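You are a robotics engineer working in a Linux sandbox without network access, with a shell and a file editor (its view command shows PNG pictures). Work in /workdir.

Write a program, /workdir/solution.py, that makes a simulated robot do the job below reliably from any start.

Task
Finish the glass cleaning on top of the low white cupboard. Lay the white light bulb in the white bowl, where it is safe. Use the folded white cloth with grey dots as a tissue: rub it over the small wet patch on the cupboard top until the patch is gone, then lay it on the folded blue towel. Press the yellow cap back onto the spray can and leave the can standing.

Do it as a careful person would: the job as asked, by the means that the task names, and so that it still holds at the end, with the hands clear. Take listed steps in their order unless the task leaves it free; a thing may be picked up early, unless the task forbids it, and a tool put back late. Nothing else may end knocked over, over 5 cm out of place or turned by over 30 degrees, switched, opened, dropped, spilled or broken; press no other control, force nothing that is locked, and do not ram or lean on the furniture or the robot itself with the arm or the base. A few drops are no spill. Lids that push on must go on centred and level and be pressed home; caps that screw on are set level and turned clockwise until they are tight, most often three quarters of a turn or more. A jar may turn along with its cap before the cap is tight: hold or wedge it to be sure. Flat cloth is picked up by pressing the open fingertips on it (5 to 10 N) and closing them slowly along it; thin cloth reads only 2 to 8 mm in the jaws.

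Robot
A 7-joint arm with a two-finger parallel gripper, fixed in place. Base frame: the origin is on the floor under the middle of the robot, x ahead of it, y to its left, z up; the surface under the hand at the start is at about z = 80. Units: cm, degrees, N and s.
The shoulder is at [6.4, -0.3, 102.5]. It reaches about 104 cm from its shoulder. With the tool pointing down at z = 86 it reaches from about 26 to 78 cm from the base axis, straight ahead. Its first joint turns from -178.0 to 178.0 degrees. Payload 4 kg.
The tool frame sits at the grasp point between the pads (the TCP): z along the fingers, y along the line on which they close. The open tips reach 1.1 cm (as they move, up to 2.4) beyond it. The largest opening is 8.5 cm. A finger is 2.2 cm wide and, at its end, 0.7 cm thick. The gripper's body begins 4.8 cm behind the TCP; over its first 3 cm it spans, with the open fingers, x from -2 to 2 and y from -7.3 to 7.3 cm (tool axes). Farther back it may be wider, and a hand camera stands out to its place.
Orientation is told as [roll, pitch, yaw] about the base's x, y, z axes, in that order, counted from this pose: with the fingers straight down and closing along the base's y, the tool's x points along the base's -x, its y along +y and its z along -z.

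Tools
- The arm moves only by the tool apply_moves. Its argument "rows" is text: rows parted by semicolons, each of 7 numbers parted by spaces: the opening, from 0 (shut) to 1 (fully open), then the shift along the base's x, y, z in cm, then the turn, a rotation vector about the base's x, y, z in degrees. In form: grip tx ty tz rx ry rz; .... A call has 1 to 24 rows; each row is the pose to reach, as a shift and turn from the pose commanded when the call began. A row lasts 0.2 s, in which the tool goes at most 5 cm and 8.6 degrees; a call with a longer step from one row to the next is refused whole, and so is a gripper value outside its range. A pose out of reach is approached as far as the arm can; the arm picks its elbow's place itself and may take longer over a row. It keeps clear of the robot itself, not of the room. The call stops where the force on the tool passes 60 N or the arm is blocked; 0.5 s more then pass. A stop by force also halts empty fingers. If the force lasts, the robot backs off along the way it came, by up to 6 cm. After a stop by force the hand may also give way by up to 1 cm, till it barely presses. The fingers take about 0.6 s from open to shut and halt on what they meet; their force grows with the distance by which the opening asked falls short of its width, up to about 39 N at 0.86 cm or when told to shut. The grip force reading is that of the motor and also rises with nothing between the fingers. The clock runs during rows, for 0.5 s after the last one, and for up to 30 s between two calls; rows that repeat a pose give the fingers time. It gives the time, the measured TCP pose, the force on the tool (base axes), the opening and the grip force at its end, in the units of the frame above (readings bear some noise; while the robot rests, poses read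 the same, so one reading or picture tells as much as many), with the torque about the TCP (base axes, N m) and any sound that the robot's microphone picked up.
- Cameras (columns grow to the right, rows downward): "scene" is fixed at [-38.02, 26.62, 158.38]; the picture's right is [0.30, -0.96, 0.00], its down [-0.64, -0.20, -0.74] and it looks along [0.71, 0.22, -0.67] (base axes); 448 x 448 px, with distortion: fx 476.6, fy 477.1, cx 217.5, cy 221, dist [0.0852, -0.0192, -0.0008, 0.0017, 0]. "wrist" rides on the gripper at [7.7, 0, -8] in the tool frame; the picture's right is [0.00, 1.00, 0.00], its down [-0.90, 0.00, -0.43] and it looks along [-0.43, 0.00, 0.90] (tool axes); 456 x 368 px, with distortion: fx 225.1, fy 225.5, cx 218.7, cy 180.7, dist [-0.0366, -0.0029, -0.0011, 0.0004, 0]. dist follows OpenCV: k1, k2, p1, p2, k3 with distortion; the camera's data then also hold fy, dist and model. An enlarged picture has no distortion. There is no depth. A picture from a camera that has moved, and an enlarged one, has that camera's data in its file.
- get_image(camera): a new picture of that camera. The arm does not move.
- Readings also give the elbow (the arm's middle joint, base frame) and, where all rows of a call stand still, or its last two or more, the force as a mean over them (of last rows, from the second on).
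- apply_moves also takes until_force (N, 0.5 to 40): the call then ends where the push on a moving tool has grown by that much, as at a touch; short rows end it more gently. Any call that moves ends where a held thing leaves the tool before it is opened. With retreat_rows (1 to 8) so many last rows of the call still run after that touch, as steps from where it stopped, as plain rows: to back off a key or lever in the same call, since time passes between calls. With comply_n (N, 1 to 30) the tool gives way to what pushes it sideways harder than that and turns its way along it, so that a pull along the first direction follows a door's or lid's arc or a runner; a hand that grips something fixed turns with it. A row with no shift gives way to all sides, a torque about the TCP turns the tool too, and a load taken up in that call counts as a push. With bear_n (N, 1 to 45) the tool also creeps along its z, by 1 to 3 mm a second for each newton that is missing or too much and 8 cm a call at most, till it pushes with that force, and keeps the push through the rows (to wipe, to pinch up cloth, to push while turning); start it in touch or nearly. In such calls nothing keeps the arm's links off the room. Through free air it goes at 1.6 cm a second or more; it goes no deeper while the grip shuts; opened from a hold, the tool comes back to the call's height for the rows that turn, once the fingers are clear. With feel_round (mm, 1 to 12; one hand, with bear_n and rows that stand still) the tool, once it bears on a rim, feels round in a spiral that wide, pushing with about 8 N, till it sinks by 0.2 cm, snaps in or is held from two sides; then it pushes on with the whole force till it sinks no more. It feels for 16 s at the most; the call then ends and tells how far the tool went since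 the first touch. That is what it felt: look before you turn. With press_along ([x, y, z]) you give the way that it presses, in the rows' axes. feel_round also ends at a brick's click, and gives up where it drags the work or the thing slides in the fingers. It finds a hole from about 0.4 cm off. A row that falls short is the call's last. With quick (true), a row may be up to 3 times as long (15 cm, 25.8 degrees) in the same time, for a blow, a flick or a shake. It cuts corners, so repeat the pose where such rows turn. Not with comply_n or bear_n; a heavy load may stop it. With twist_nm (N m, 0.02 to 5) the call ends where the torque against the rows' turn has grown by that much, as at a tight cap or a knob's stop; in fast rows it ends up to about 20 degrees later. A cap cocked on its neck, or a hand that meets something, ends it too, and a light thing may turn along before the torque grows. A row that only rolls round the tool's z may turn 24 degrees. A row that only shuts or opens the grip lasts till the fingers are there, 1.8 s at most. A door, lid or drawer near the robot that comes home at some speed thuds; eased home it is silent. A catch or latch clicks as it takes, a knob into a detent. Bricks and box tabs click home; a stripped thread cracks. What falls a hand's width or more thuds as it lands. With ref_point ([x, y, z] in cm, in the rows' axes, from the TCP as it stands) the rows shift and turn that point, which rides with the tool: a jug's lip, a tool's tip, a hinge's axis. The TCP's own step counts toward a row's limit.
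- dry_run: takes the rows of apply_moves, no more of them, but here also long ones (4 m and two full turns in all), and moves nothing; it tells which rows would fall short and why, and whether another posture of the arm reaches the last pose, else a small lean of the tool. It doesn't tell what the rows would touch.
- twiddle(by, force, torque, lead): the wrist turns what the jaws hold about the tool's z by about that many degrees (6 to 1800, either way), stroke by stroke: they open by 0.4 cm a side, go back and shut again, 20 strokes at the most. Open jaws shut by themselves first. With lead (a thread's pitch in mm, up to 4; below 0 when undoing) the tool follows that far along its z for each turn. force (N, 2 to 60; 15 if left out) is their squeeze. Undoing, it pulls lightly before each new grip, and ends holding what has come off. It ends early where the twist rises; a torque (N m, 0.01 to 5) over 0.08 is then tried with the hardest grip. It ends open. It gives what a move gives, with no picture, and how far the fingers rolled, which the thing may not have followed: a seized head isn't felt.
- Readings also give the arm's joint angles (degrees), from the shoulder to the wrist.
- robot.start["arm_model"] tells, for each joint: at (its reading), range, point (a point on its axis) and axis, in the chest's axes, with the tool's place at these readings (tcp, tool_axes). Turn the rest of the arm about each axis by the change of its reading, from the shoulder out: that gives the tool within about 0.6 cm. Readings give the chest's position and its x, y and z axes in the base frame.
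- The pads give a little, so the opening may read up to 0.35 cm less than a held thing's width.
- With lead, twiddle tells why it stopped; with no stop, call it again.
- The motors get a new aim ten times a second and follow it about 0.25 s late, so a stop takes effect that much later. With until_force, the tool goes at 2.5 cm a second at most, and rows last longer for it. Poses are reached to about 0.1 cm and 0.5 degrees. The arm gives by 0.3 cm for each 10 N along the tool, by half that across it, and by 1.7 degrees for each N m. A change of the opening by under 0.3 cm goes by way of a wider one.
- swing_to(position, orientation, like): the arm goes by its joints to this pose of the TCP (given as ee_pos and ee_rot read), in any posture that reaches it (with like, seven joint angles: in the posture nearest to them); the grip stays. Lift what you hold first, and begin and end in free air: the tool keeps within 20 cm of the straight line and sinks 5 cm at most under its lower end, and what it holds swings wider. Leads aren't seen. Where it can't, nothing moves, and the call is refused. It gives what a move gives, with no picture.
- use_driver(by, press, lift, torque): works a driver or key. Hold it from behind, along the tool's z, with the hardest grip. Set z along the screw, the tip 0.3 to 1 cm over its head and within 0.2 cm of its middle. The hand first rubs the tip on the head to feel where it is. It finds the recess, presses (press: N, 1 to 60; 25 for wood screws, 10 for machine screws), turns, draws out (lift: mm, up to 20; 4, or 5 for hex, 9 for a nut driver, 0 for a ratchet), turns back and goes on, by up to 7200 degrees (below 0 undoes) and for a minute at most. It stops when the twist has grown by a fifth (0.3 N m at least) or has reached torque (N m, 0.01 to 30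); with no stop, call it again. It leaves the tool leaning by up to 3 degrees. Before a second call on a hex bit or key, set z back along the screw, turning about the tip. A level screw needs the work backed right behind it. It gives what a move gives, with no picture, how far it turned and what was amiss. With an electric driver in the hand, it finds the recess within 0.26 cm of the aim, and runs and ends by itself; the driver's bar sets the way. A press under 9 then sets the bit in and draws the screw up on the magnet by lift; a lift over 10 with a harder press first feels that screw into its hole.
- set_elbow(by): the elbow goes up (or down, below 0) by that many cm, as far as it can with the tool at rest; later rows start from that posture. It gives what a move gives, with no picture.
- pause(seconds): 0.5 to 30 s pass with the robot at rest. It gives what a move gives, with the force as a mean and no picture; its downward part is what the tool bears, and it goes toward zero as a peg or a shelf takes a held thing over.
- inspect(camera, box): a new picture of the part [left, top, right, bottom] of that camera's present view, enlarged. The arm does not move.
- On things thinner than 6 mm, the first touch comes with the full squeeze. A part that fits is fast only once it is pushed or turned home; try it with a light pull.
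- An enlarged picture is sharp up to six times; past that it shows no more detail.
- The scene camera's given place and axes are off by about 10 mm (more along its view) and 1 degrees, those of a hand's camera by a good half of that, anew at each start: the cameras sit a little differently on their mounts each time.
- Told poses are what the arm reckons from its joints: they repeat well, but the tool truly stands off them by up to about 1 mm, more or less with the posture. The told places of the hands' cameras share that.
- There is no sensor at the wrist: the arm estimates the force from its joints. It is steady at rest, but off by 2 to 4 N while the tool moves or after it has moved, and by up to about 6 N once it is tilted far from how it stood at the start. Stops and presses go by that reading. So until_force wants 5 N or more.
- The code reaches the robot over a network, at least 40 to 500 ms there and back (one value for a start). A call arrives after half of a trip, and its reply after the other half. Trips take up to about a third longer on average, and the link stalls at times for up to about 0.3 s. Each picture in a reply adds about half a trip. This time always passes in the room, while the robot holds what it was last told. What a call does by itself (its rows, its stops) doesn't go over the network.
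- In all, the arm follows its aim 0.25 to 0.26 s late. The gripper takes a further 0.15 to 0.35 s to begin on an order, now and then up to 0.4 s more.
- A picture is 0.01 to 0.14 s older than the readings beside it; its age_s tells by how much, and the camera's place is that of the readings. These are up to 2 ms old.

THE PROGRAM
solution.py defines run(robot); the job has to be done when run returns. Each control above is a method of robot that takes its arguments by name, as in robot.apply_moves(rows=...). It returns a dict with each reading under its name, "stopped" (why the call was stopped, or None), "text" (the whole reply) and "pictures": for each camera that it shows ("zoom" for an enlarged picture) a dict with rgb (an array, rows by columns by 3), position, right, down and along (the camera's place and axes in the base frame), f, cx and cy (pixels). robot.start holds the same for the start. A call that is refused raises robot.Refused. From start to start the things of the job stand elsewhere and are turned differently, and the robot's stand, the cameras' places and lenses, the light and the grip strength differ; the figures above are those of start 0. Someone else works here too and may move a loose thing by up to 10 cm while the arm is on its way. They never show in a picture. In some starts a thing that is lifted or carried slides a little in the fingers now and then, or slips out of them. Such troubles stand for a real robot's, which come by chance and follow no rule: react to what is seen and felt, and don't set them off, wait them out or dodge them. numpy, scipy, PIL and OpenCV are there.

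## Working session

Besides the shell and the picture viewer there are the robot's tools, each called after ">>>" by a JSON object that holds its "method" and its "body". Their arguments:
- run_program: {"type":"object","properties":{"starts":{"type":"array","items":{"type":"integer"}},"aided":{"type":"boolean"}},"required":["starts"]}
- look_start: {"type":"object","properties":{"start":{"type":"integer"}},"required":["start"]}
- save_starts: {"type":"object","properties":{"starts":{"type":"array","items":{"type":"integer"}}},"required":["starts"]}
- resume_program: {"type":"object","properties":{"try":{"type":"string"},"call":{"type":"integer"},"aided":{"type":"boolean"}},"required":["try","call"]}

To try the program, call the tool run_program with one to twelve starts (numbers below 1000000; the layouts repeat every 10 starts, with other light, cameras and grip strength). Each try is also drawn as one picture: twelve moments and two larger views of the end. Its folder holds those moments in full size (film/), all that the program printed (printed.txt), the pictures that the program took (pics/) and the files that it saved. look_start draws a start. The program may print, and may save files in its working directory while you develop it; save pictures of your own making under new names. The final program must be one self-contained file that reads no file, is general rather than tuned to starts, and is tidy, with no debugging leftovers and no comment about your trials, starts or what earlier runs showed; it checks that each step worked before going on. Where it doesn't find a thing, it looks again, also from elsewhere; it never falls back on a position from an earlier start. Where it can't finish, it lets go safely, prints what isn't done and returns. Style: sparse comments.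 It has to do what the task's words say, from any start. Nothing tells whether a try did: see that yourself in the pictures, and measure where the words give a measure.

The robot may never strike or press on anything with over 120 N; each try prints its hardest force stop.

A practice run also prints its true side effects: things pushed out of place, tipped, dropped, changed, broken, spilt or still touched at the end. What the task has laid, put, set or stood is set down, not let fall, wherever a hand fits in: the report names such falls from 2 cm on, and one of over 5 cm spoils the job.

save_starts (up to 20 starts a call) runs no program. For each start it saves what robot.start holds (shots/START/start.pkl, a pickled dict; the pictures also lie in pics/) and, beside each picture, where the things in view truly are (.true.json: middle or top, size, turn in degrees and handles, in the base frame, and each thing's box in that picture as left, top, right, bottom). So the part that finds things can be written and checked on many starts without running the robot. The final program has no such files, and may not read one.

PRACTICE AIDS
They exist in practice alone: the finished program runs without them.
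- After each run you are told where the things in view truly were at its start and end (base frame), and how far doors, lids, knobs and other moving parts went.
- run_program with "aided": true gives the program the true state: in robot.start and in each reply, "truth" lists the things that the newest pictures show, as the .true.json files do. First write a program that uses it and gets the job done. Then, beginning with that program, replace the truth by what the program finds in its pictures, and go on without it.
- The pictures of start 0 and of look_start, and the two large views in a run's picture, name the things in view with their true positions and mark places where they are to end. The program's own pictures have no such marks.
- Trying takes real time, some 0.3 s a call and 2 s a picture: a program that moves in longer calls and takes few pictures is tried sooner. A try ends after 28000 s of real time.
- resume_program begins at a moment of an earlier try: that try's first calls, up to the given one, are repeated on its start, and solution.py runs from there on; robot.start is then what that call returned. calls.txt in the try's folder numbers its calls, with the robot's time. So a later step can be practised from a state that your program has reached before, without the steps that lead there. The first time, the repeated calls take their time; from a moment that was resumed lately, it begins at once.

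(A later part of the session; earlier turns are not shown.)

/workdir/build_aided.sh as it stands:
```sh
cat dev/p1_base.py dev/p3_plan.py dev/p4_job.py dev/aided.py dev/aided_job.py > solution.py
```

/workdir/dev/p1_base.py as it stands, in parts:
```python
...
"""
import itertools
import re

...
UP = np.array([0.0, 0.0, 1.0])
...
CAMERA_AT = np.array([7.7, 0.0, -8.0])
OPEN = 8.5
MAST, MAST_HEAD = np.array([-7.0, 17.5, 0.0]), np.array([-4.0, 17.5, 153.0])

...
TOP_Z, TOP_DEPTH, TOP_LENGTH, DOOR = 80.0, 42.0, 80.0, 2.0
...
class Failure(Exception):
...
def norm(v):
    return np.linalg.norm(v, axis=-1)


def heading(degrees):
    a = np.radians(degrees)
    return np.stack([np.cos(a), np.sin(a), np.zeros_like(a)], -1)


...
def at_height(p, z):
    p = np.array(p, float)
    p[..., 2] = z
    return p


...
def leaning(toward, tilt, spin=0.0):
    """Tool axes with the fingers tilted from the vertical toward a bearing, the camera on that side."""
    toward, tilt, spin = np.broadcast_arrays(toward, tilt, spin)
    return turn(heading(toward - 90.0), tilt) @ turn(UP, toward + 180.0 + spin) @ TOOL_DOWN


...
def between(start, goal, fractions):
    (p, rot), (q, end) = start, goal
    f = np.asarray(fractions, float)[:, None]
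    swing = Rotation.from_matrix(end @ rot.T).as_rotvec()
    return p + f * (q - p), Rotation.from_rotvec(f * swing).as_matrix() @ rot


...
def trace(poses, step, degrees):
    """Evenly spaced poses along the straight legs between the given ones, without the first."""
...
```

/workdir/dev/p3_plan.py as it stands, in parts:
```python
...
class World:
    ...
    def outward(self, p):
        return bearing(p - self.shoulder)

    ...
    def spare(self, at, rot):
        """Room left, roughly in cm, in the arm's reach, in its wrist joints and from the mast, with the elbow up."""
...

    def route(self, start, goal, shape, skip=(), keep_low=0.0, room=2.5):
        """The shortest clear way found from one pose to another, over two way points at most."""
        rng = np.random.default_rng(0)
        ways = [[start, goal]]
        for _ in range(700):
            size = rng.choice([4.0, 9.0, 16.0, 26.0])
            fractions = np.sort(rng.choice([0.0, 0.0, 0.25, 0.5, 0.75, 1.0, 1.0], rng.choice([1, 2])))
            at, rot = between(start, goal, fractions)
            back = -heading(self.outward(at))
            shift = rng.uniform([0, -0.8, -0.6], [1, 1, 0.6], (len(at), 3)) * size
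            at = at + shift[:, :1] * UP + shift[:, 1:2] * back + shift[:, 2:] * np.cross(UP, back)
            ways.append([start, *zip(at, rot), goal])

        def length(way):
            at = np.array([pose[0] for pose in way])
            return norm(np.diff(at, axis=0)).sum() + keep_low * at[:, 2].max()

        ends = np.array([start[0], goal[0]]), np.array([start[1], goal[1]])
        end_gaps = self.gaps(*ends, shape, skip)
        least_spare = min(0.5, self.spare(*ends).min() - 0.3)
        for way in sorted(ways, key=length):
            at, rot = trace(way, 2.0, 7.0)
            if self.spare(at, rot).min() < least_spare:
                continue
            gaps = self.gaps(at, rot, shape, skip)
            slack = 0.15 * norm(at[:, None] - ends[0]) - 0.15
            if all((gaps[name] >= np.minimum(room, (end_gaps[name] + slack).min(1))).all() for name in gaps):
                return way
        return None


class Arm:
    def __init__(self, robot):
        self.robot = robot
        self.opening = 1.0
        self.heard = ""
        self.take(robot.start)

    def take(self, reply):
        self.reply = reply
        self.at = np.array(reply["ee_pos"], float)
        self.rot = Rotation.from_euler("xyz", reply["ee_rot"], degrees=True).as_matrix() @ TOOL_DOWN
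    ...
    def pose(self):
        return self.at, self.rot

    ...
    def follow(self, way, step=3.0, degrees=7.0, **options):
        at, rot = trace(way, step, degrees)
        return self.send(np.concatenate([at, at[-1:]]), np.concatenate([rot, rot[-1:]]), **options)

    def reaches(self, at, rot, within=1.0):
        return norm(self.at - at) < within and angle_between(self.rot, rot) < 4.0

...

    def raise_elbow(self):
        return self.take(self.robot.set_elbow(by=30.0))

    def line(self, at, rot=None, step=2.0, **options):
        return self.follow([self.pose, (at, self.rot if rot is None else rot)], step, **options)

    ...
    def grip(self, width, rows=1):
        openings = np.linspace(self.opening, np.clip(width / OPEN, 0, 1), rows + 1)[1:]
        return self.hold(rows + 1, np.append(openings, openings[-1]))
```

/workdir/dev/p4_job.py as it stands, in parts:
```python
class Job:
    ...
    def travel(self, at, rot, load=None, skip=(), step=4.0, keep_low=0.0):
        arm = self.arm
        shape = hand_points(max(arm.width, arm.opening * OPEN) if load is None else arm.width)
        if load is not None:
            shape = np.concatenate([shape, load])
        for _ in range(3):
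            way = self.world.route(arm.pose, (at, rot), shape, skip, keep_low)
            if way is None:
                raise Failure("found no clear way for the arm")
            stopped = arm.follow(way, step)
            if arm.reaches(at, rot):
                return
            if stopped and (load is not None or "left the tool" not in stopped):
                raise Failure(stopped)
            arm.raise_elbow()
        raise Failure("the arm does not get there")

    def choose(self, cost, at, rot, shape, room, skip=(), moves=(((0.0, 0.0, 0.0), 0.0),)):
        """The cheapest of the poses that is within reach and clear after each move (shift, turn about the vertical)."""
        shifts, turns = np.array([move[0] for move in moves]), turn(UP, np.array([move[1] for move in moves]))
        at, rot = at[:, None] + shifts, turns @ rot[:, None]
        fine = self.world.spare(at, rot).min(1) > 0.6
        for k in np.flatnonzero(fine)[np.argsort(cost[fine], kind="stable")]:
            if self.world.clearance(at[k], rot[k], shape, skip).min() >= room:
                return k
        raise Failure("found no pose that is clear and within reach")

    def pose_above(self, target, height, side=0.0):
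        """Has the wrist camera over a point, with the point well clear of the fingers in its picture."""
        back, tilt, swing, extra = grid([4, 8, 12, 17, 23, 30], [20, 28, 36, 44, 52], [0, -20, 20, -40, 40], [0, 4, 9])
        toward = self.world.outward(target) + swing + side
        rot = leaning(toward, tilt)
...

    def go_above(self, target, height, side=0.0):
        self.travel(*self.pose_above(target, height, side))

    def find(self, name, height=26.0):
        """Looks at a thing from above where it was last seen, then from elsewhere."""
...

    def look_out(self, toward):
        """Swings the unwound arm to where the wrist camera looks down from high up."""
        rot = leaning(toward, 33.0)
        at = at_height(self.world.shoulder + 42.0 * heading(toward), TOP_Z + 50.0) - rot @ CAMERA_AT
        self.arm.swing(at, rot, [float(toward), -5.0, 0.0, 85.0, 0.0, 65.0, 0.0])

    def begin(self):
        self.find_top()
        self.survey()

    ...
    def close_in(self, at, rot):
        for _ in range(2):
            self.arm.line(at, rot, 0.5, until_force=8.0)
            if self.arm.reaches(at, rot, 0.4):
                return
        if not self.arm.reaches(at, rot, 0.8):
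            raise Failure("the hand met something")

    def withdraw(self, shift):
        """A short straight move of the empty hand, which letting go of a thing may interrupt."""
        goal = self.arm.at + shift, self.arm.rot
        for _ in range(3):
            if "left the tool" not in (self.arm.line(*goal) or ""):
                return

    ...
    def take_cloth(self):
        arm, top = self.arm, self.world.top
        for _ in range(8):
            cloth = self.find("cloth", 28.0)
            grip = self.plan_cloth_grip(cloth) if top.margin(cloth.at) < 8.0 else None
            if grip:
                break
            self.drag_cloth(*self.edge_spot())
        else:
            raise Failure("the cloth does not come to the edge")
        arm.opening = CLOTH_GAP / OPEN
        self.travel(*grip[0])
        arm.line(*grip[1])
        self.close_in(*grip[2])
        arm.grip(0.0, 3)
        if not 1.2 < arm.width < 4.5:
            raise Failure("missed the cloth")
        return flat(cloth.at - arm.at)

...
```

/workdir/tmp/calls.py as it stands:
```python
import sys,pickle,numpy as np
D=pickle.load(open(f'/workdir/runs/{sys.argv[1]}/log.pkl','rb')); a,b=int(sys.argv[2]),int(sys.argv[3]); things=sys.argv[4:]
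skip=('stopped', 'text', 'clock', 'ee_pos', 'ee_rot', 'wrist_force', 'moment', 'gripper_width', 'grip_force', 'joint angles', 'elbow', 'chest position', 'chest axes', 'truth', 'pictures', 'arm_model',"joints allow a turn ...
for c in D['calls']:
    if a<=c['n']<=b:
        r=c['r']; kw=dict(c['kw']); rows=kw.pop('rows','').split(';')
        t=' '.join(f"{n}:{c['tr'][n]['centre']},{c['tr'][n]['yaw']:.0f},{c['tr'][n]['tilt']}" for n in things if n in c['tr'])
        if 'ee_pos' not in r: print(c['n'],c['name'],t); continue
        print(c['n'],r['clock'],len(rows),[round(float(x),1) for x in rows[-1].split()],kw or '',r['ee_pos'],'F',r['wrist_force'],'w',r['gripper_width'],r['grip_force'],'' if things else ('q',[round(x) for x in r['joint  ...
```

```bash
cd /workdir && python3 - <<'E'
p=open('dev/p4_job.py').read()
a=p.index("        for _ in range(3):\n            way = self.world.route"); b=p.index("    def choose(")
p=p[:a]+'''        for _ in range(3):
            way = self.world.route(arm.pose, (at, rot), shape, skip, keep_low)
            stopped = way and arm.follow(way, step)
            if arm.reaches(at, rot):
                return
            if stopped and (load is not None or "left the tool" not in stopped):
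                raise Failure(stopped)
            if load is None:
                self.look_out(self.world.outward(at))
            else:
                arm.raise_elbow()
        raise Failure("the arm does not get there")

    def swing(self, at, rot, wrist):
        """Goes by the joints, high above the things, into the elbow-up posture with about these wrist angles."""
        self.withdraw(max(HIGH - self.arm.at[2], 0.0) * UP)
        toward = float(self.world.outward(at - self.world.hand * rot[:, 2]))
        self.arm.swing(at, rot, [toward, 10.0, 0.0, 100.0, *wrist])

    def look_out(self, toward):
        """Unwinds the arm, with the wrist camera looking down from high up."""
        rot = leaning(toward, 33.0)
        camera = at_height(self.world.shoulder + 42.0 * heading(toward), TOP_Z + 50.0)
        self.swing(camera - rot @ CAMERA_AT, rot, WRIST_DOWN)

'''+p[b:]
a=p.index("    def look_out(self, toward):\n        \"\"\"Swings"); b=p.index("    def begin(")
p=p[:a]+p[b:]
p=p.replace('''    def go_above(self, target, height, side=0.0):
''','''    def go_above(self, target, height, side=0.0):
        if self.arm.wound_up():
            self.look_out(self.world.outward(target))
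''')
p=p.replace('''        self.travel(*grip[0])
        arm.line(*grip[1])
        self.close_in(*grip[2])
''','''        self.swing(at_height(grip[0][0], HIGH), grip[0][1], WRIST_LEVEL)
        arm.follow([arm.pose, *grip[:2]])
        self.close_in(*grip[2])
''')
open('dev/p4_job.py','w').write(p)
p=open('dev/p3_plan.py').read()
p=p.replace('''    def raise_elbow(self):''','''    def wound_up(self):
        _, _, swivel, _, twist, bend, roll = self.reply["joint angles"]
        return bend < 0 or max(abs(swivel), abs(twist), abs(roll)) > 120

    def raise_elbow(self):''')
open('dev/p3_plan.py','w').write(p)
p=open('dev/p1_base.py').read()
p=p.replace('''OPEN = 8.5
''','''OPEN, HIGH = 8.5, 112.0
WRIST_DOWN, WRIST_LEVEL = (0.0, 60.0, 0.0), (85.0, -75.0, 60.0)
''')
open('dev/p1_base.py','w').write(p)
E
sh build_aided.sh; python3 -c "import solution"
```

```text
(no output)
```

>>> {"method": "run_program", "body": {"starts": [30,34], "aided": true}}

```text
start 30: the program ran to its end; ended at 280 s after 130 calls; force stops 0; side effects: none; picture: runs/016_start30/film.png
truly, at the start (base frame, cm): light bulb middle [19.3, 75.5, 82.9], turned -150.0 degrees; serving bowl middle [52.5, 39.8, 84.0], turned -135.0 degrees; folded cleaning cloth middle [14.8, 46.1, 81.0], turned 112.0 degrees; folded hand towel middle [33.2, 29.0, 82.7], turned -135.0 degrees; furniture polish can middle [22.7, 64.7, 89.7], turned -100.0 degrees
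truly, at the end (base frame, cm): light bulb middle [18.0, 74.7, 82.9], turned -151.0 degrees; serving bowl middle [52.5, 39.8, 84.0], turned -135.0 degrees; folded cleaning cloth middle [32.2, 29.5, 86.5], turned 96.0 degrees; folded hand towel middle [33.2, 29.0, 82.7], turned -135.0 degrees; furniture polish can middle [22.6, 64.6, 89.7], turned -100.0 degrees; lid middle [22.6, 64.6, 99.0], turned -104.0 degrees
truly, parts that move: left low cupboard door turns from 0 (shut) to 108 (open) degrees: 0 at the start, 0 to 0 on the way, 0 at the end; right low cupboard door turns from 0 (shut) to 108 (open) degrees: 0 at the start, 0 to 0 on the way, 0 at the end
  call 1 None  [-0.77, 37.59, 110.63] ["row 1 (row 1: the arm would meet the robot's body; short by 1.4 cm and 0.0 degrees)"]
  call 4 None  [11.31, 49.77, 113.62] ["row 4 (row 4: the arm would meet the robot's body; short by 3.9 cm and 3.0 degrees)"]
  call 22 None  [17.14, 74.22, 85.62] ['row 1']
  call 23 None  [17.14, 74.23, 85.64] ['row 1']
  call 24 None  [17.15, 74.22, 85.63] ['row 1']
stow_bulb FAILED the arm does not get there call 24 [17.15 74.22 85.63] 5.76
Traceback (most recent call last):
  File "solution.py", line 870, in run
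    getattr(job,step)(); print(step,'ok; call',robot.n,'t',robot.last['clock'])
    ~~~~~~~~~~~~~~~~~^^
  File "solution.py", line 545, in stow_bulb
    self.travel(at + 9.0 * UP, rot, load, ("bulb",), 2.5, 1.0)
    ~~~~~~~~~~~^^^^^^^^^^^^^^^^^^^^^^^^^^^^^^^^^^^^^^^^^^^^^^^
  File "solution.py", line 388, in travel
    raise Failure("the arm does not get there")
<run_path>.Failure: the arm does not get there
wipe ok; call 73 t 166.0
  MOVED cloth [32.4, 29.5, 87.5] 94.0 -> [32.2, 29.5, 86.5] 96.0 0 call 101 hand [25.66, 16.32, 91.69]
lay_cloth ok; call 106 t 248.2
  call 125 snap stopped in row 12: the force on the tool changed by as much  [22.67, 64.67, 99.28] 
fit_cap ok; call 130 t 279.2
{'bulb': ([32.6, 64.1, 82.9], 0), 'bowl': ([32.3, 15.0, 84.0], 0), 'cloth': ([10.7, 22.1, 86.5], 0), 'towel': ([11.0, 21.0, 82.7], 0), 'can': ([28.7, 53.7, 89.7], 0), 'cap': ([28.7, 53.7, 99.0], 0)}

start 34: the program ran to its end; ended at 315 s after 147 calls; force stops 0; side effects: none; picture: runs/016_start34/film.png
truly, at the start (base frame, cm): light bulb middle [54.3, 56.9, 82.9], turned -180.0 degrees; serving bowl middle [65.3, -4.0, 84.0], turned 180.0 degrees; folded cleaning cloth middle [46.4, 24.9, 81.0], turned 11.0 degrees; folded hand towel middle [44.0, 2.0, 82.7], turned 180.0 degrees; furniture polish can middle [65.7, 25.4, 89.7], turned 102.0 degrees; lid middle [65.0, 17.0, 82.6], turned 180.0 degrees
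truly, at the end (base frame, cm): light bulb middle [65.5, -3.9, 83.8], turned 176.0 degrees; serving bowl middle [65.3, -4.0, 84.0], turned 180.0 degrees; folded cleaning cloth middle [43.7, 1.4, 86.5], turned -33.0 degrees; folded hand towel middle [44.0, 2.0, 82.7], turned 180.0 degrees; furniture polish can middle [65.5, 25.4, 89.7], turned 102.0 degrees; lid middle [65.5, 25.4, 99.0], turned 157.0 degrees
truly, parts that move: left low cupboard door turns from 0 (shut) to 108 (open) degrees: 0 at the start, 0 to 0 on the way, -0 at the end; right low cupboard door turns from 0 (shut) to 108 (open) degrees: 0 at the start, 0 to 0 on the way, 0 at the end
stow_bulb ok; call 28 t 55.1
wipe ok; call 89 t 192.5
  MOVED cloth [44.1, 1.7, 88.2] -37.0 -> [43.7, 1.4, 86.5] -33.0 0 call 118 hand [31.84, -4.39, 91.58]
lay_cloth ok; call 123 t 279.7
  call 142 snap stopped in row 11: the force on the tool changed by as much  [65.87, 25.44, 99.27] 
fit_cap ok; call 147 t 314.2
{'bulb': ([32.5, 15.1, 83.8], 4), 'bowl': ([32.3, 15.0, 84.0], 0), 'cloth': ([10.7, 20.4, 86.5], 0), 'towel': ([11.0, 21.0, 82.7], 0), 'can': ([32.5, 44.4, 89.7], 0), 'cap': ([32.5, 44.4, 99.0], 0)}
```

```bash
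cd /workdir && python3 tmp/calls.py 016_start30 1 30; python3 tmp/calls.py 016_start30 80 108
```

```text
1 1.3 2 [1.0, 0.0, 0.0, 1.4, 0.0, 0.0, 0.0]  [-0.77, 37.59, 110.63] F [0.1, 0.0, -0.1] w 8.53 0.0 ('q', [99, 9, -2, 85, 0, 86, 80])  {'out of reach, approached as far as the arm can': "row 1 (row 1: the arm would meet the robot's body; short by 1.4 cm and 0.0 degrees)"} 
2 6.0 1 [] {'position': [7.543283989021583, 39.966480149987696, 119.0969148868209], 'orientation': [0.0, 33.00000000000001, -91.4552402513253], 'like': [88.5447597486747, 10.0, 0.0, 100.0, 0.0, 60.0, 0.0]} [7.51, 40.0, 119.1] F [-0.5, -1.2, 0.2] w 8.53 0.0 ('q', [80, -11, -6, 99, -3, 60, 4])   
3 get_image 
4 9.8 5 [1.0, 4.9, 13.1, -7.3, -12.9, 0.9, -5.0]  [11.31, 49.77, 113.62] F [2.7, -0.1, -1.1] w 8.53 0.0 ('q', [125, 11, 52, 86, -14, 64, 13])  {'out of reach, approached as far as the arm can': "row 4 (row 4: the arm would meet the robot's body; short by 3.9 cm and 3.0 degrees)"} 
5 10.9 2 [1.0, 0.0, 0.0, 0.0, 0.0, 0.0, 0.0]  [11.33, 49.79, 113.62] F [2.2, -0.2, -0.1] w 8.53 0.0 ('q', [125, 11, 52, 86, -14, 64, 13])   
6 14.4 1 [] {'position': [10.962697337021963, 39.732354753735976, 119.0969148868209], 'orientation': [0.0, 33.00000000000001, -96.37855575635953], 'like': [83.62144424364043, 10.0, 0.0, 100.0, 0.0, 60.0, 0.0]} [10.96, 39.73, 119.08] F [1.7, -1.0, -1.1] w 8.53 0.1 ('q', [75, -11, -5, 99, -4, 59, 4])   
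7 16.3 5 [1.0, 1.5, 13.3, -7.2, -13.1, 1.3, -0.1]  [12.45, 53.07, 111.85] F [1.7, -0.5, -0.2] w 8.53 0.0 ('q', [77, 16, -9, 77, 3, 67, -2])   
8 get_image 
9 19.1 9 [1.0, 19.6, -22.2, -0.0, 0.4, 0.1, -33.3]  [31.97, 30.85, 111.9] F [1.6, -0.7, -0.7] w 8.53 0.1 ('q', [55, -2, 6, 99, 0, 63, 1])   
10 get_image 
11 23.0 13 [1.0, -20.9, 37.9, -17.2, -0.2, 0.1, -8.9]  [11.15, 68.86, 94.74] F [2.3, -0.2, -1.1] w 8.53 0.1 ('q', [92, 48, -1, 55, 18, 66, -57])   
12 get_image 
13 inspect 
14 26.1 2 [0.9, 0.0, 0.0, 0.0, 0.0, 0.0, 0.0]  [11.14, 68.85, 94.69] F [2.3, -0.7, -0.4] w 7.44 0.0 ('q', [92, 48, -1, 55, 18, 66, -57])   
15 27.7 3 [0.9, 4.1, 4.2, -1.9, -2.9, 4.1, -9.7]  [15.19, 72.97, 92.75] F [0.2, -0.9, -0.5] w 7.4 0.1 ('q', [88, 63, 0, 25, 13, 84, -57])   
16 get_image 
17 inspect 
18 29.8 5 [0.9, 1.3, 0.9, -5.8, 0.0, 0.0, 0.2]  [16.52, 73.91, 86.94] F [1.4, -0.8, 0.3] w 7.4 0.1 ('q', [87, 66, 0, 29, 13, 77, -57])   
19 32.3 9 [0.9, 0.9, 0.5, -3.8, -0.1, 0.1, 0.2] {'until_force': 8.0} [17.42, 74.41, 83.14] F [-0.2, 0.3, -0.2] w 7.4 0.0 ('q', [86, 69, 0, 30, 13, 73, -57])   
20 35.0 4 [0.6, 0.0, 0.0, 0.0, 0.0, 0.0, 0.0]  [17.41, 74.41, 83.15] F [0.1, 0.1, 0.2] w 5.76 30.0 ('q', [86, 69, 0, 30, 13, 73, -57])   
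21 36.9 5 [0.6, -0.2, -0.1, 2.5, 0.0, 0.0, 0.0]  [17.13, 74.21, 85.57] F [0.5, -0.6, -1.5] w 5.76 30.0 ('q', [86, 68, 0, 27, 12, 77, -56])   
22 42.9 1 [] {'by': 30.0} [17.14, 74.22, 85.62] F [1.1, -0.7, -1.5] w 5.76 30.2 ('q', [86, 68, 0, 27, 12, 77, -56])  {'out of reach, approached as far as the arm can': 'row 1'} 
23 47.8 1 [] {'by': 30.0} [17.14, 74.23, 85.64] F [0.9, -0.7, -0.9] w 5.76 30.5 ('q', [86, 68, 0, 27, 12, 77, -56])  {'out of reach, approached as far as the arm can': 'row 1'} 
24 53.4 1 [] {'by': 30.0} [17.15, 74.22, 85.63] F [0.6, -0.7, -0.3] w 5.76 30.4 ('q', [86, 68, 0, 27, 12, 77, -56])  {'out of reach, approached as far as the arm can': 'row 1'} 
25 55.1 2 [1.0, 0.0, 0.0, 0.0, 0.0, 0.0, 0.0]  [17.15, 74.23, 85.64] F [0.5, -0.7, 0.1] w 8.53 0.0 ('q', [86, 68, 0, 27, 12, 77, -56])   
26 57.1 7 [1.0, -1.3, -0.8, 11.8, 0.0, 0.0, 0.0]  [15.88, 73.38, 97.48] F [2.0, -0.6, -1.2] w 8.53 0.1 ('q', [87, 69, 0, 2, 12, 100, -52])   
27 60.8 12 [1.0, -11.7, -18.6, 0.4, 4.7, -2.7, 60.2]  [4.2, 54.86, 97.82] F [1.7, -1.2, 0.2] w 8.53 0.0 ('q', [80, 24, -16, 94, 10, 43, -8])   
28 get_image 
29 63.2 6 [1.0, 9.1, -17.1, 0.0, 0.0, 0.2, -12.6]  [13.29, 37.69, 97.8] F [1.4, 0.2, 1.4] w 8.53 0.0 ('q', [65, 3, -14, 122, 0, 36, 1])   
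30 get_image 
80 178.2 6 [0.7, 0.0, 0.0, 0.0, 0.0, 0.0, 0.0] {'bear_n': 9.0, 'press_along': [0, 0, -1]} [10.93, 47.38, 83.95] F [0.9, -1.8, 8.5] w 5.64 1.8 ('q', [82, 36, -3, 97, 2, 47, -32])   
81 183.6 24 [0.7, -10.1, 6.2, 0.0, -0.1, 0.1, 5.5] {'bear_n': 9.0, 'press_along': [0, 0, -1]} [1.1, 53.7, 83.93] F [3.0, -2.2, 10.1] w 5.72 3.0 ('q', [93, 43, -4, 83, 3, 54, -39])   
82 185.1 15 [0.7, -6.6, 3.8, 0.0, 0.3, 0.3, 4.0] {'bear_n': 9.0, 'press_along': [0, 0, -1]} [-0.22, 54.16, 83.98] F [-0.5, -0.2, 2.1] w 5.6 0.4 ('q', [94, 44, -4, 82, 3, 55, -39]) stopped in row 4: the held thing left the too  
83 187.9 11 [0.7, -5.2, 3.3, 0.0, 0.1, 0.2, 2.9] {'bear_n': 9.0, 'press_along': [0, 0, -1]} [-5.28, 57.59, 83.95] F [4.6, -3.1, 10.4] w 5.72 3.0 ('q', [99, 49, -4, 71, 4, 61, -41])   
84 189.2 3 [0.7, 0.0, 0.0, 4.0, 0.0, 0.0, 0.0]  [-5.48, 57.5, 87.37] F [0.9, 0.5, -0.4] w 5.6 0.1 ('q', [99, 46, -5, 69, 4, 65, -41])   
85 192.0 10 [1.0, 5.7, -8.1, 10.5, 21.0, 0.6, 57.1]  [0.18, 49.46, 97.85] F [0.9, -1.4, -0.2] w 8.53 0.1 ('q', [68, 21, -30, 101, 2, 42, 24])   
86 get_image 
87 195.4 9 [0.8, 0.0, 0.0, 14.2, 0.0, 0.0, 0.0]  [0.15, 49.43, 112.08] F [1.8, -0.8, -0.4] w 7.0 0.1 ('q', [67, 15, -32, 81, 0, 68, 24])   
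88 204.3 1 [] {'position': [-7.250818869546293, 43.40654044333442, 112.0], 'orientation': [76.0, 3.81666561775622e-14, 61.0], 'like': [66.5399259585445, 10.0, 0.0, 100.0, 85.0, -75.0, 60.0]} [-7.25, 43.37, 111.94] F [-0.1, 0.2, 0.6] w 7.0 0.0 ('q', [47, 17, -23, 123, 98, -70, 47])   
89 207.4 12 [0.8, -1.8, -1.7, -30.6, 0.1, 0.1, -8.9]  [-9.04, 41.64, 81.33] F [1.4, -1.8, 1.1] w 7.0 0.1 ('q', [56, 73, -15, 137, 68, -70, 124])   
90 211.5 17 [0.8, 5.3, 5.3, -0.0, -0.4, -0.1, -15.3] {'until_force': 8.0} [-3.69, 46.94, 81.37] F [0.8, -0.6, 0.0] w 7.0 0.1 ('q', [55, 74, -17, 138, 54, -77, 125])   
91 214.1 4 [0.0, 0.0, 0.0, 0.0, 0.0, 0.0, 0.0]  [-3.82, 47.0, 81.6] F [0.2, -0.7, 6.1] w 2.04 32.0 ('q', [55, 74, -18, 138, 54, -77, 126])   
92 217.6 14 [0.0, 5.0, 5.0, 16.0, 0.0, 0.0, 0.0]  [1.21, 51.93, 97.31] F [0.8, -1.4, -0.3] w 2.04 31.3 ('q', [45, 41, -26, 132, 63, -56, 89])   
93 222.4 19 [0.0, 31.1, -23.8, 4.8, 0.6, 0.1, -19.8]  [32.35, 28.1, 102.09] F [1.5, -0.2, -0.4] w 2.04 31.8 ('q', [-5, 32, -6, 124, 113, -82, 66])   
94 get_image 
95 226.7 17 [0.0, -4.9, -5.0, -12.0, 0.2, 0.1, -0.3]  [27.42, 23.16, 90.14] F [2.6, -1.0, -0.4] w 2.04 31.4 ('q', [-12, 51, -2, 133, 117, -74, 93])   
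96 inspect 
97 228.1 10 [0.0, 0.0, -0.0, -2.5, 0.1, 0.0, 0.1] {'until_force': 5.0} [27.4, 23.18, 89.89] F [1.6, -0.2, 1.6] w 2.04 31.4 ('q', [-12, 52, -2, 133, 117, -73, 93]) stopped in row 3: the force on the tool chang  
98 229.2 2 [0.0, 0.0, 0.0, 0.8, 0.0, 0.0, 0.0]  [27.43, 23.14, 90.67] F [1.6, -0.3, -0.1] w 2.04 31.6 ('q', [-12, 50, -2, 133, 117, -74, 92])   
99 230.7 2 [0.4, 0.0, 0.0, 0.0, 0.0, 0.0, 0.0]  [27.42, 23.14, 90.7] F [2.1, -0.4, 0.0] w 3.64 0.0 ('q', [-12, 50, -2, 133, 117, -74, 92])   
100 inspect 
101 232.6 5 [0.4, -1.7, -6.8, 1.0, 0.0, 0.0, 0.0]  [25.66, 16.32, 91.69] F [3.0, -1.7, -0.7] w 3.64 0.1 ('q', [-21, 48, 4, 133, 130, -78, 93])   
102 234.1 4 [0.4, 0.0, 0.0, 6.0, 0.0, 0.0, 0.0]  [25.71, 16.32, 97.74] F [2.7, -1.3, -0.6] w 3.64 0.2 ('q', [-21, 37, 4, 133, 132, -85, 84])   
103 236.5 9 [1.0, 0.0, 0.0, 14.3, 0.0, 0.0, 0.0]  [25.67, 16.3, 111.95] F [0.7, -0.5, -1.9] w 8.48 0.0 ('q', [-21, 15, 4, 125, 131, -104, 61])   
104 246.1 1 [] {'position': [33.5790305744395, 29.411007282069384, 119.0969148868209], 'orientation': [-1.2722218725854067e-14, 33.00000000000001, -132.68222385704183], 'like': [47.317776142958174, 10.0, 0.0, 100.0, 0.0, 60.0, 0.0]} [33.6, 29.43, 119.07] F [1.8, -1.3, -0.2] w 8.48 0.1 ('q', [44, -11, -2, 99, -1, 59, 2])   
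105 248.2 6 [1.0, -6.2, -6.7, -15.6, -9.6, 8.9, 0.2]  [27.37, 22.7, 103.46] F [2.3, -0.5, 0.8] w 8.48 0.0 ('q', [43, -12, -2, 122, -2, 50, 4])   
106 get_image 
107 251.0 9 [1.0, 6.6, 25.7, -9.5, 6.5, -4.9, 12.8]  [34.06, 48.47, 93.88] F [1.2, -0.3, -0.6] w 8.48 0.0 ('q', [53, 24, -9, 105, 9, 24, -8])   
108 get_image 
```

View /workdir/runs/016_start30/film.png

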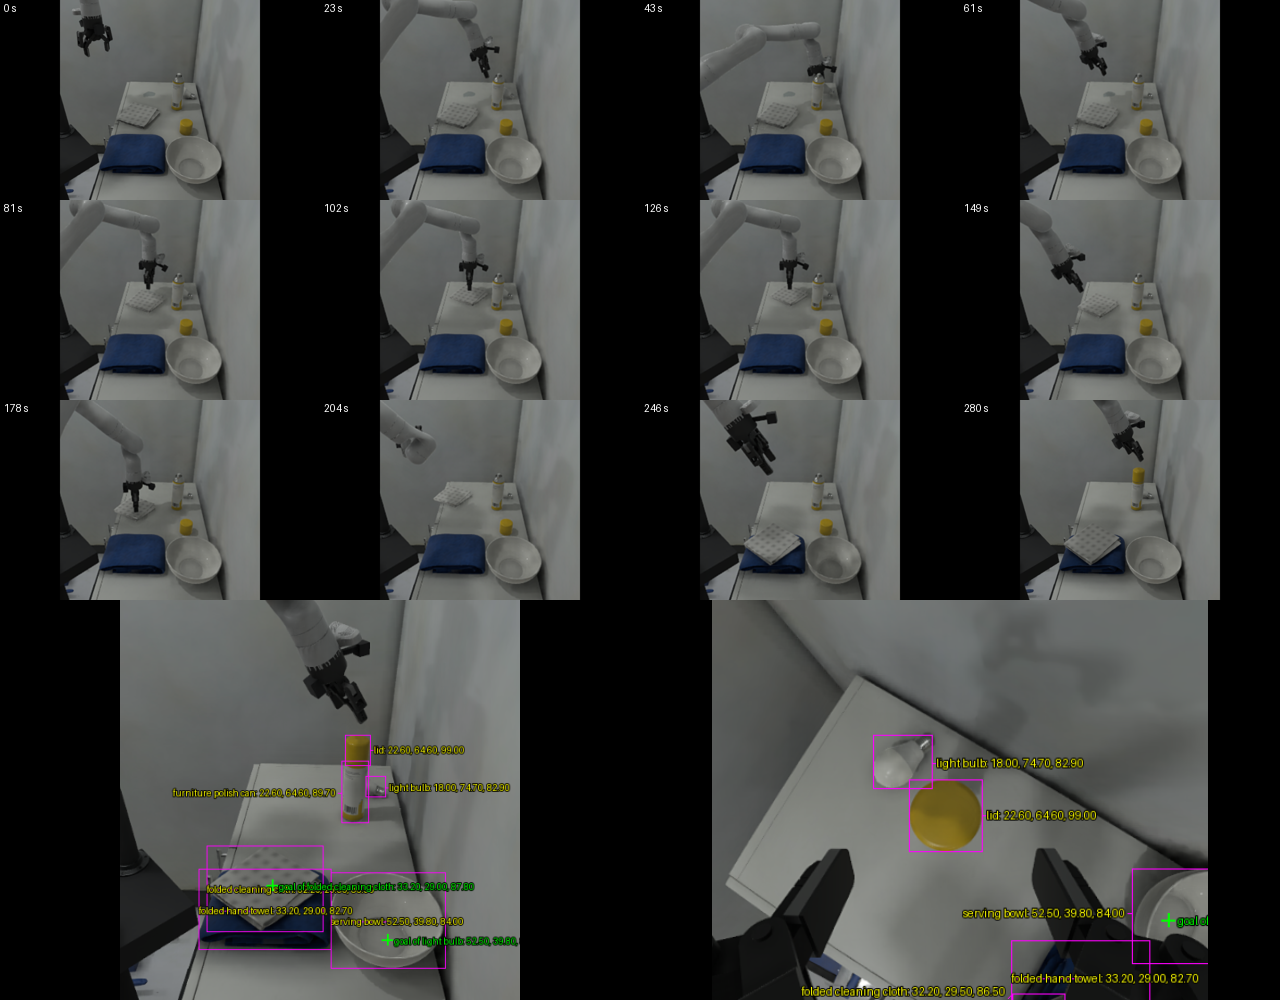

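```bash
cd /workdir && python3 - <<'E'
p=open('dev/p3_plan.py').read()
a=p.index("    def route(self"); b=p.index("\n\nclass Arm:")
p=p[:a]+'''    def route(self, start, goal, shape, skip=(), keep_low=0.0, room=2.5):
        """A short clear way from one pose to another, by a search over scattered way points; None if none is found."""
        ends = np.array([start[0], goal[0]]), np.array([start[1], goal[1]])
        end_gaps = self.gaps(*ends, shape, skip)
        least_spare = min(0.5, self.spare(*ends).min() - 0.3)

        def clear(at, rot):
            slack = 0.15 * norm(at[:, None] - ends[0]) - 0.15
            gaps = self.gaps(at, rot, shape, skip)
            fine = [gaps[name] >= np.minimum(room, (end_gaps[name] + slack).min(1)) for name in gaps]
            return np.all(fine, 0) & (self.spare(at, rot) >= least_spare)

        def passable(a, b):
            at, rot = trace([a, b], 2.0, 7.0)
            return all(clear(at[k::3], rot[k::3]).all() for k in range(min(3, len(at))))

        if passable(start, goal):
            return [start, goal]
        rng = np.random.default_rng(0)
        part = rng.uniform(-0.4, 1.4, 700).clip(0, 1)
        at, rot = between(start, goal, part)
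        at += rng.uniform([-1, -1, -0.1], [1, 1, 1], at.shape) * rng.choice([5.0, 10.0, 17.0, 28.0], (len(at), 1))
        keep = np.flatnonzero(clear(at, rot))[:200]
        poses = [start, goal, *zip(at[keep], rot[keep])]
        at = np.array([pose[0] for pose in poses])
        cost = norm(at[:, None] - at) + 0.5 * keep_low * np.abs(at[:, None, 2] - at[:, 2]) + 2.0
        queue, reached = [(0.0, 0.0, [0])], set()
        for _ in range(900):
            while queue and queue[0][2][-1] in reached:
                heapq.heappop(queue)
            if not queue:
                break
            _, spent, path = heapq.heappop(queue)
            last = path[-1]
            if last and not passable(poses[path[-2]], poses[last]):
                continue
            if last == 1:
                return [poses[k] for k in path]
            reached.add(last)
            for k, total in enumerate(spent + cost[last]):
                detour = 0.02 * cost[last, k] ** 2 * (k != 1)
                heapq.heappush(queue, (total + detour + 1.5 * cost[k, 1] * (k != 1), total, path + [k]))
        return None
'''+p[b:]
open('dev/p3_plan.py','w').write(p)
p=open('dev/p1_base.py').read()
p=p.replace("import itertools\n","import heapq\nimport itertools\n")
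open('dev/p1_base.py','w').write(p)
p=open('dev/p4_job.py').read()
p=p.replace('''        rot = leaning(toward, 33.0)
        camera = at_height(self.world.shoulder + 42.0 * heading(toward), TOP_Z + 50.0)''','''        rot = leaning(toward, 26.0)
        camera = at_height(self.world.shoulder + 51.0 * heading(toward), TOP_Z + 47.0)''')
open('dev/p4_job.py','w').write(p)
E
sh build_aided.sh; cat tmp/t_plan.py
```

```text
import pickle,json,time
exec(open('solution.py').read())
from types import SimpleNamespace as NS
for s in range(10):
    st=pickle.load(open(f'shots/{s}/start.pkl','rb')); st['truth']=json.load(open(f'shots/{s}/pics/000_scene.true.json'))['things']
    r=Spy(NS(start=st,Refused=Exception)); job=Aided(r); job.world.top=top=true_top(r.tr)
    for n,t in r.tr.items(): job.things[n]=true_thing(n,t)
    job.things['cap']=Thing(top.place(32,36,82.6))
    t0=time.time()
    at,rot,back,w=job.plan_bulb_grip(); b=job.things['bulb']
    g=job.world.gaps(at[None],rot[None],np.concatenate([hand_points(w),hand_points(5.8)]),('bulb',))
    print(s,top.local(b.at).round(1),'tilt %.0f skew %.0f roll %.0f'%(np.degrees(np.arccos(-rot[2,2])),np.degrees(np.arcsin(rot[:,1]@b.axis)),np.degrees(np.arcsin(rot[2,1]))),w,round(norm(at-b.at),1),{k:round(float(v[0]),1) for k,v in g.items() if v<3},job.world.spare(at,rot).round(1),round(time.time()-t0,1))
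    job.arm.at,job.arm.rot=at,rot
    c=(b.at-at)@rot; ax=b.axis@rot
    a2,r2=job.plan_bulb_rest(c,ax)
    print('    rest',top.local(a2).round(1),'tilt %.0f slope %.0f'%(np.degrees(np.arccos(-r2[2,2])),np.degrees(np.arcsin((r2@ax)[2]))),job.world.clearance(a2[None],r2[None],hand_points(7.2),('bulb',)).round(1),round(time.time()-t0,1))
    way=job.world.route((at+1.5*UP+0.1*back,rot),(a2+9*UP,r2),np.concatenate([hand_points(5.8),revolved(c,ax,BULB)]),('bulb',),1.0)
    print('    way',way and [top.local(p).round(0).tolist() for p,_ in way],round(time.time()-t0,1))
    at,rot,back,w=job.plan_cap_grip(); print('    cap tilt %.0f'%np.degrees(np.arccos(-rot[2,2])), bearing(rot[:,0])-top.angle)
```

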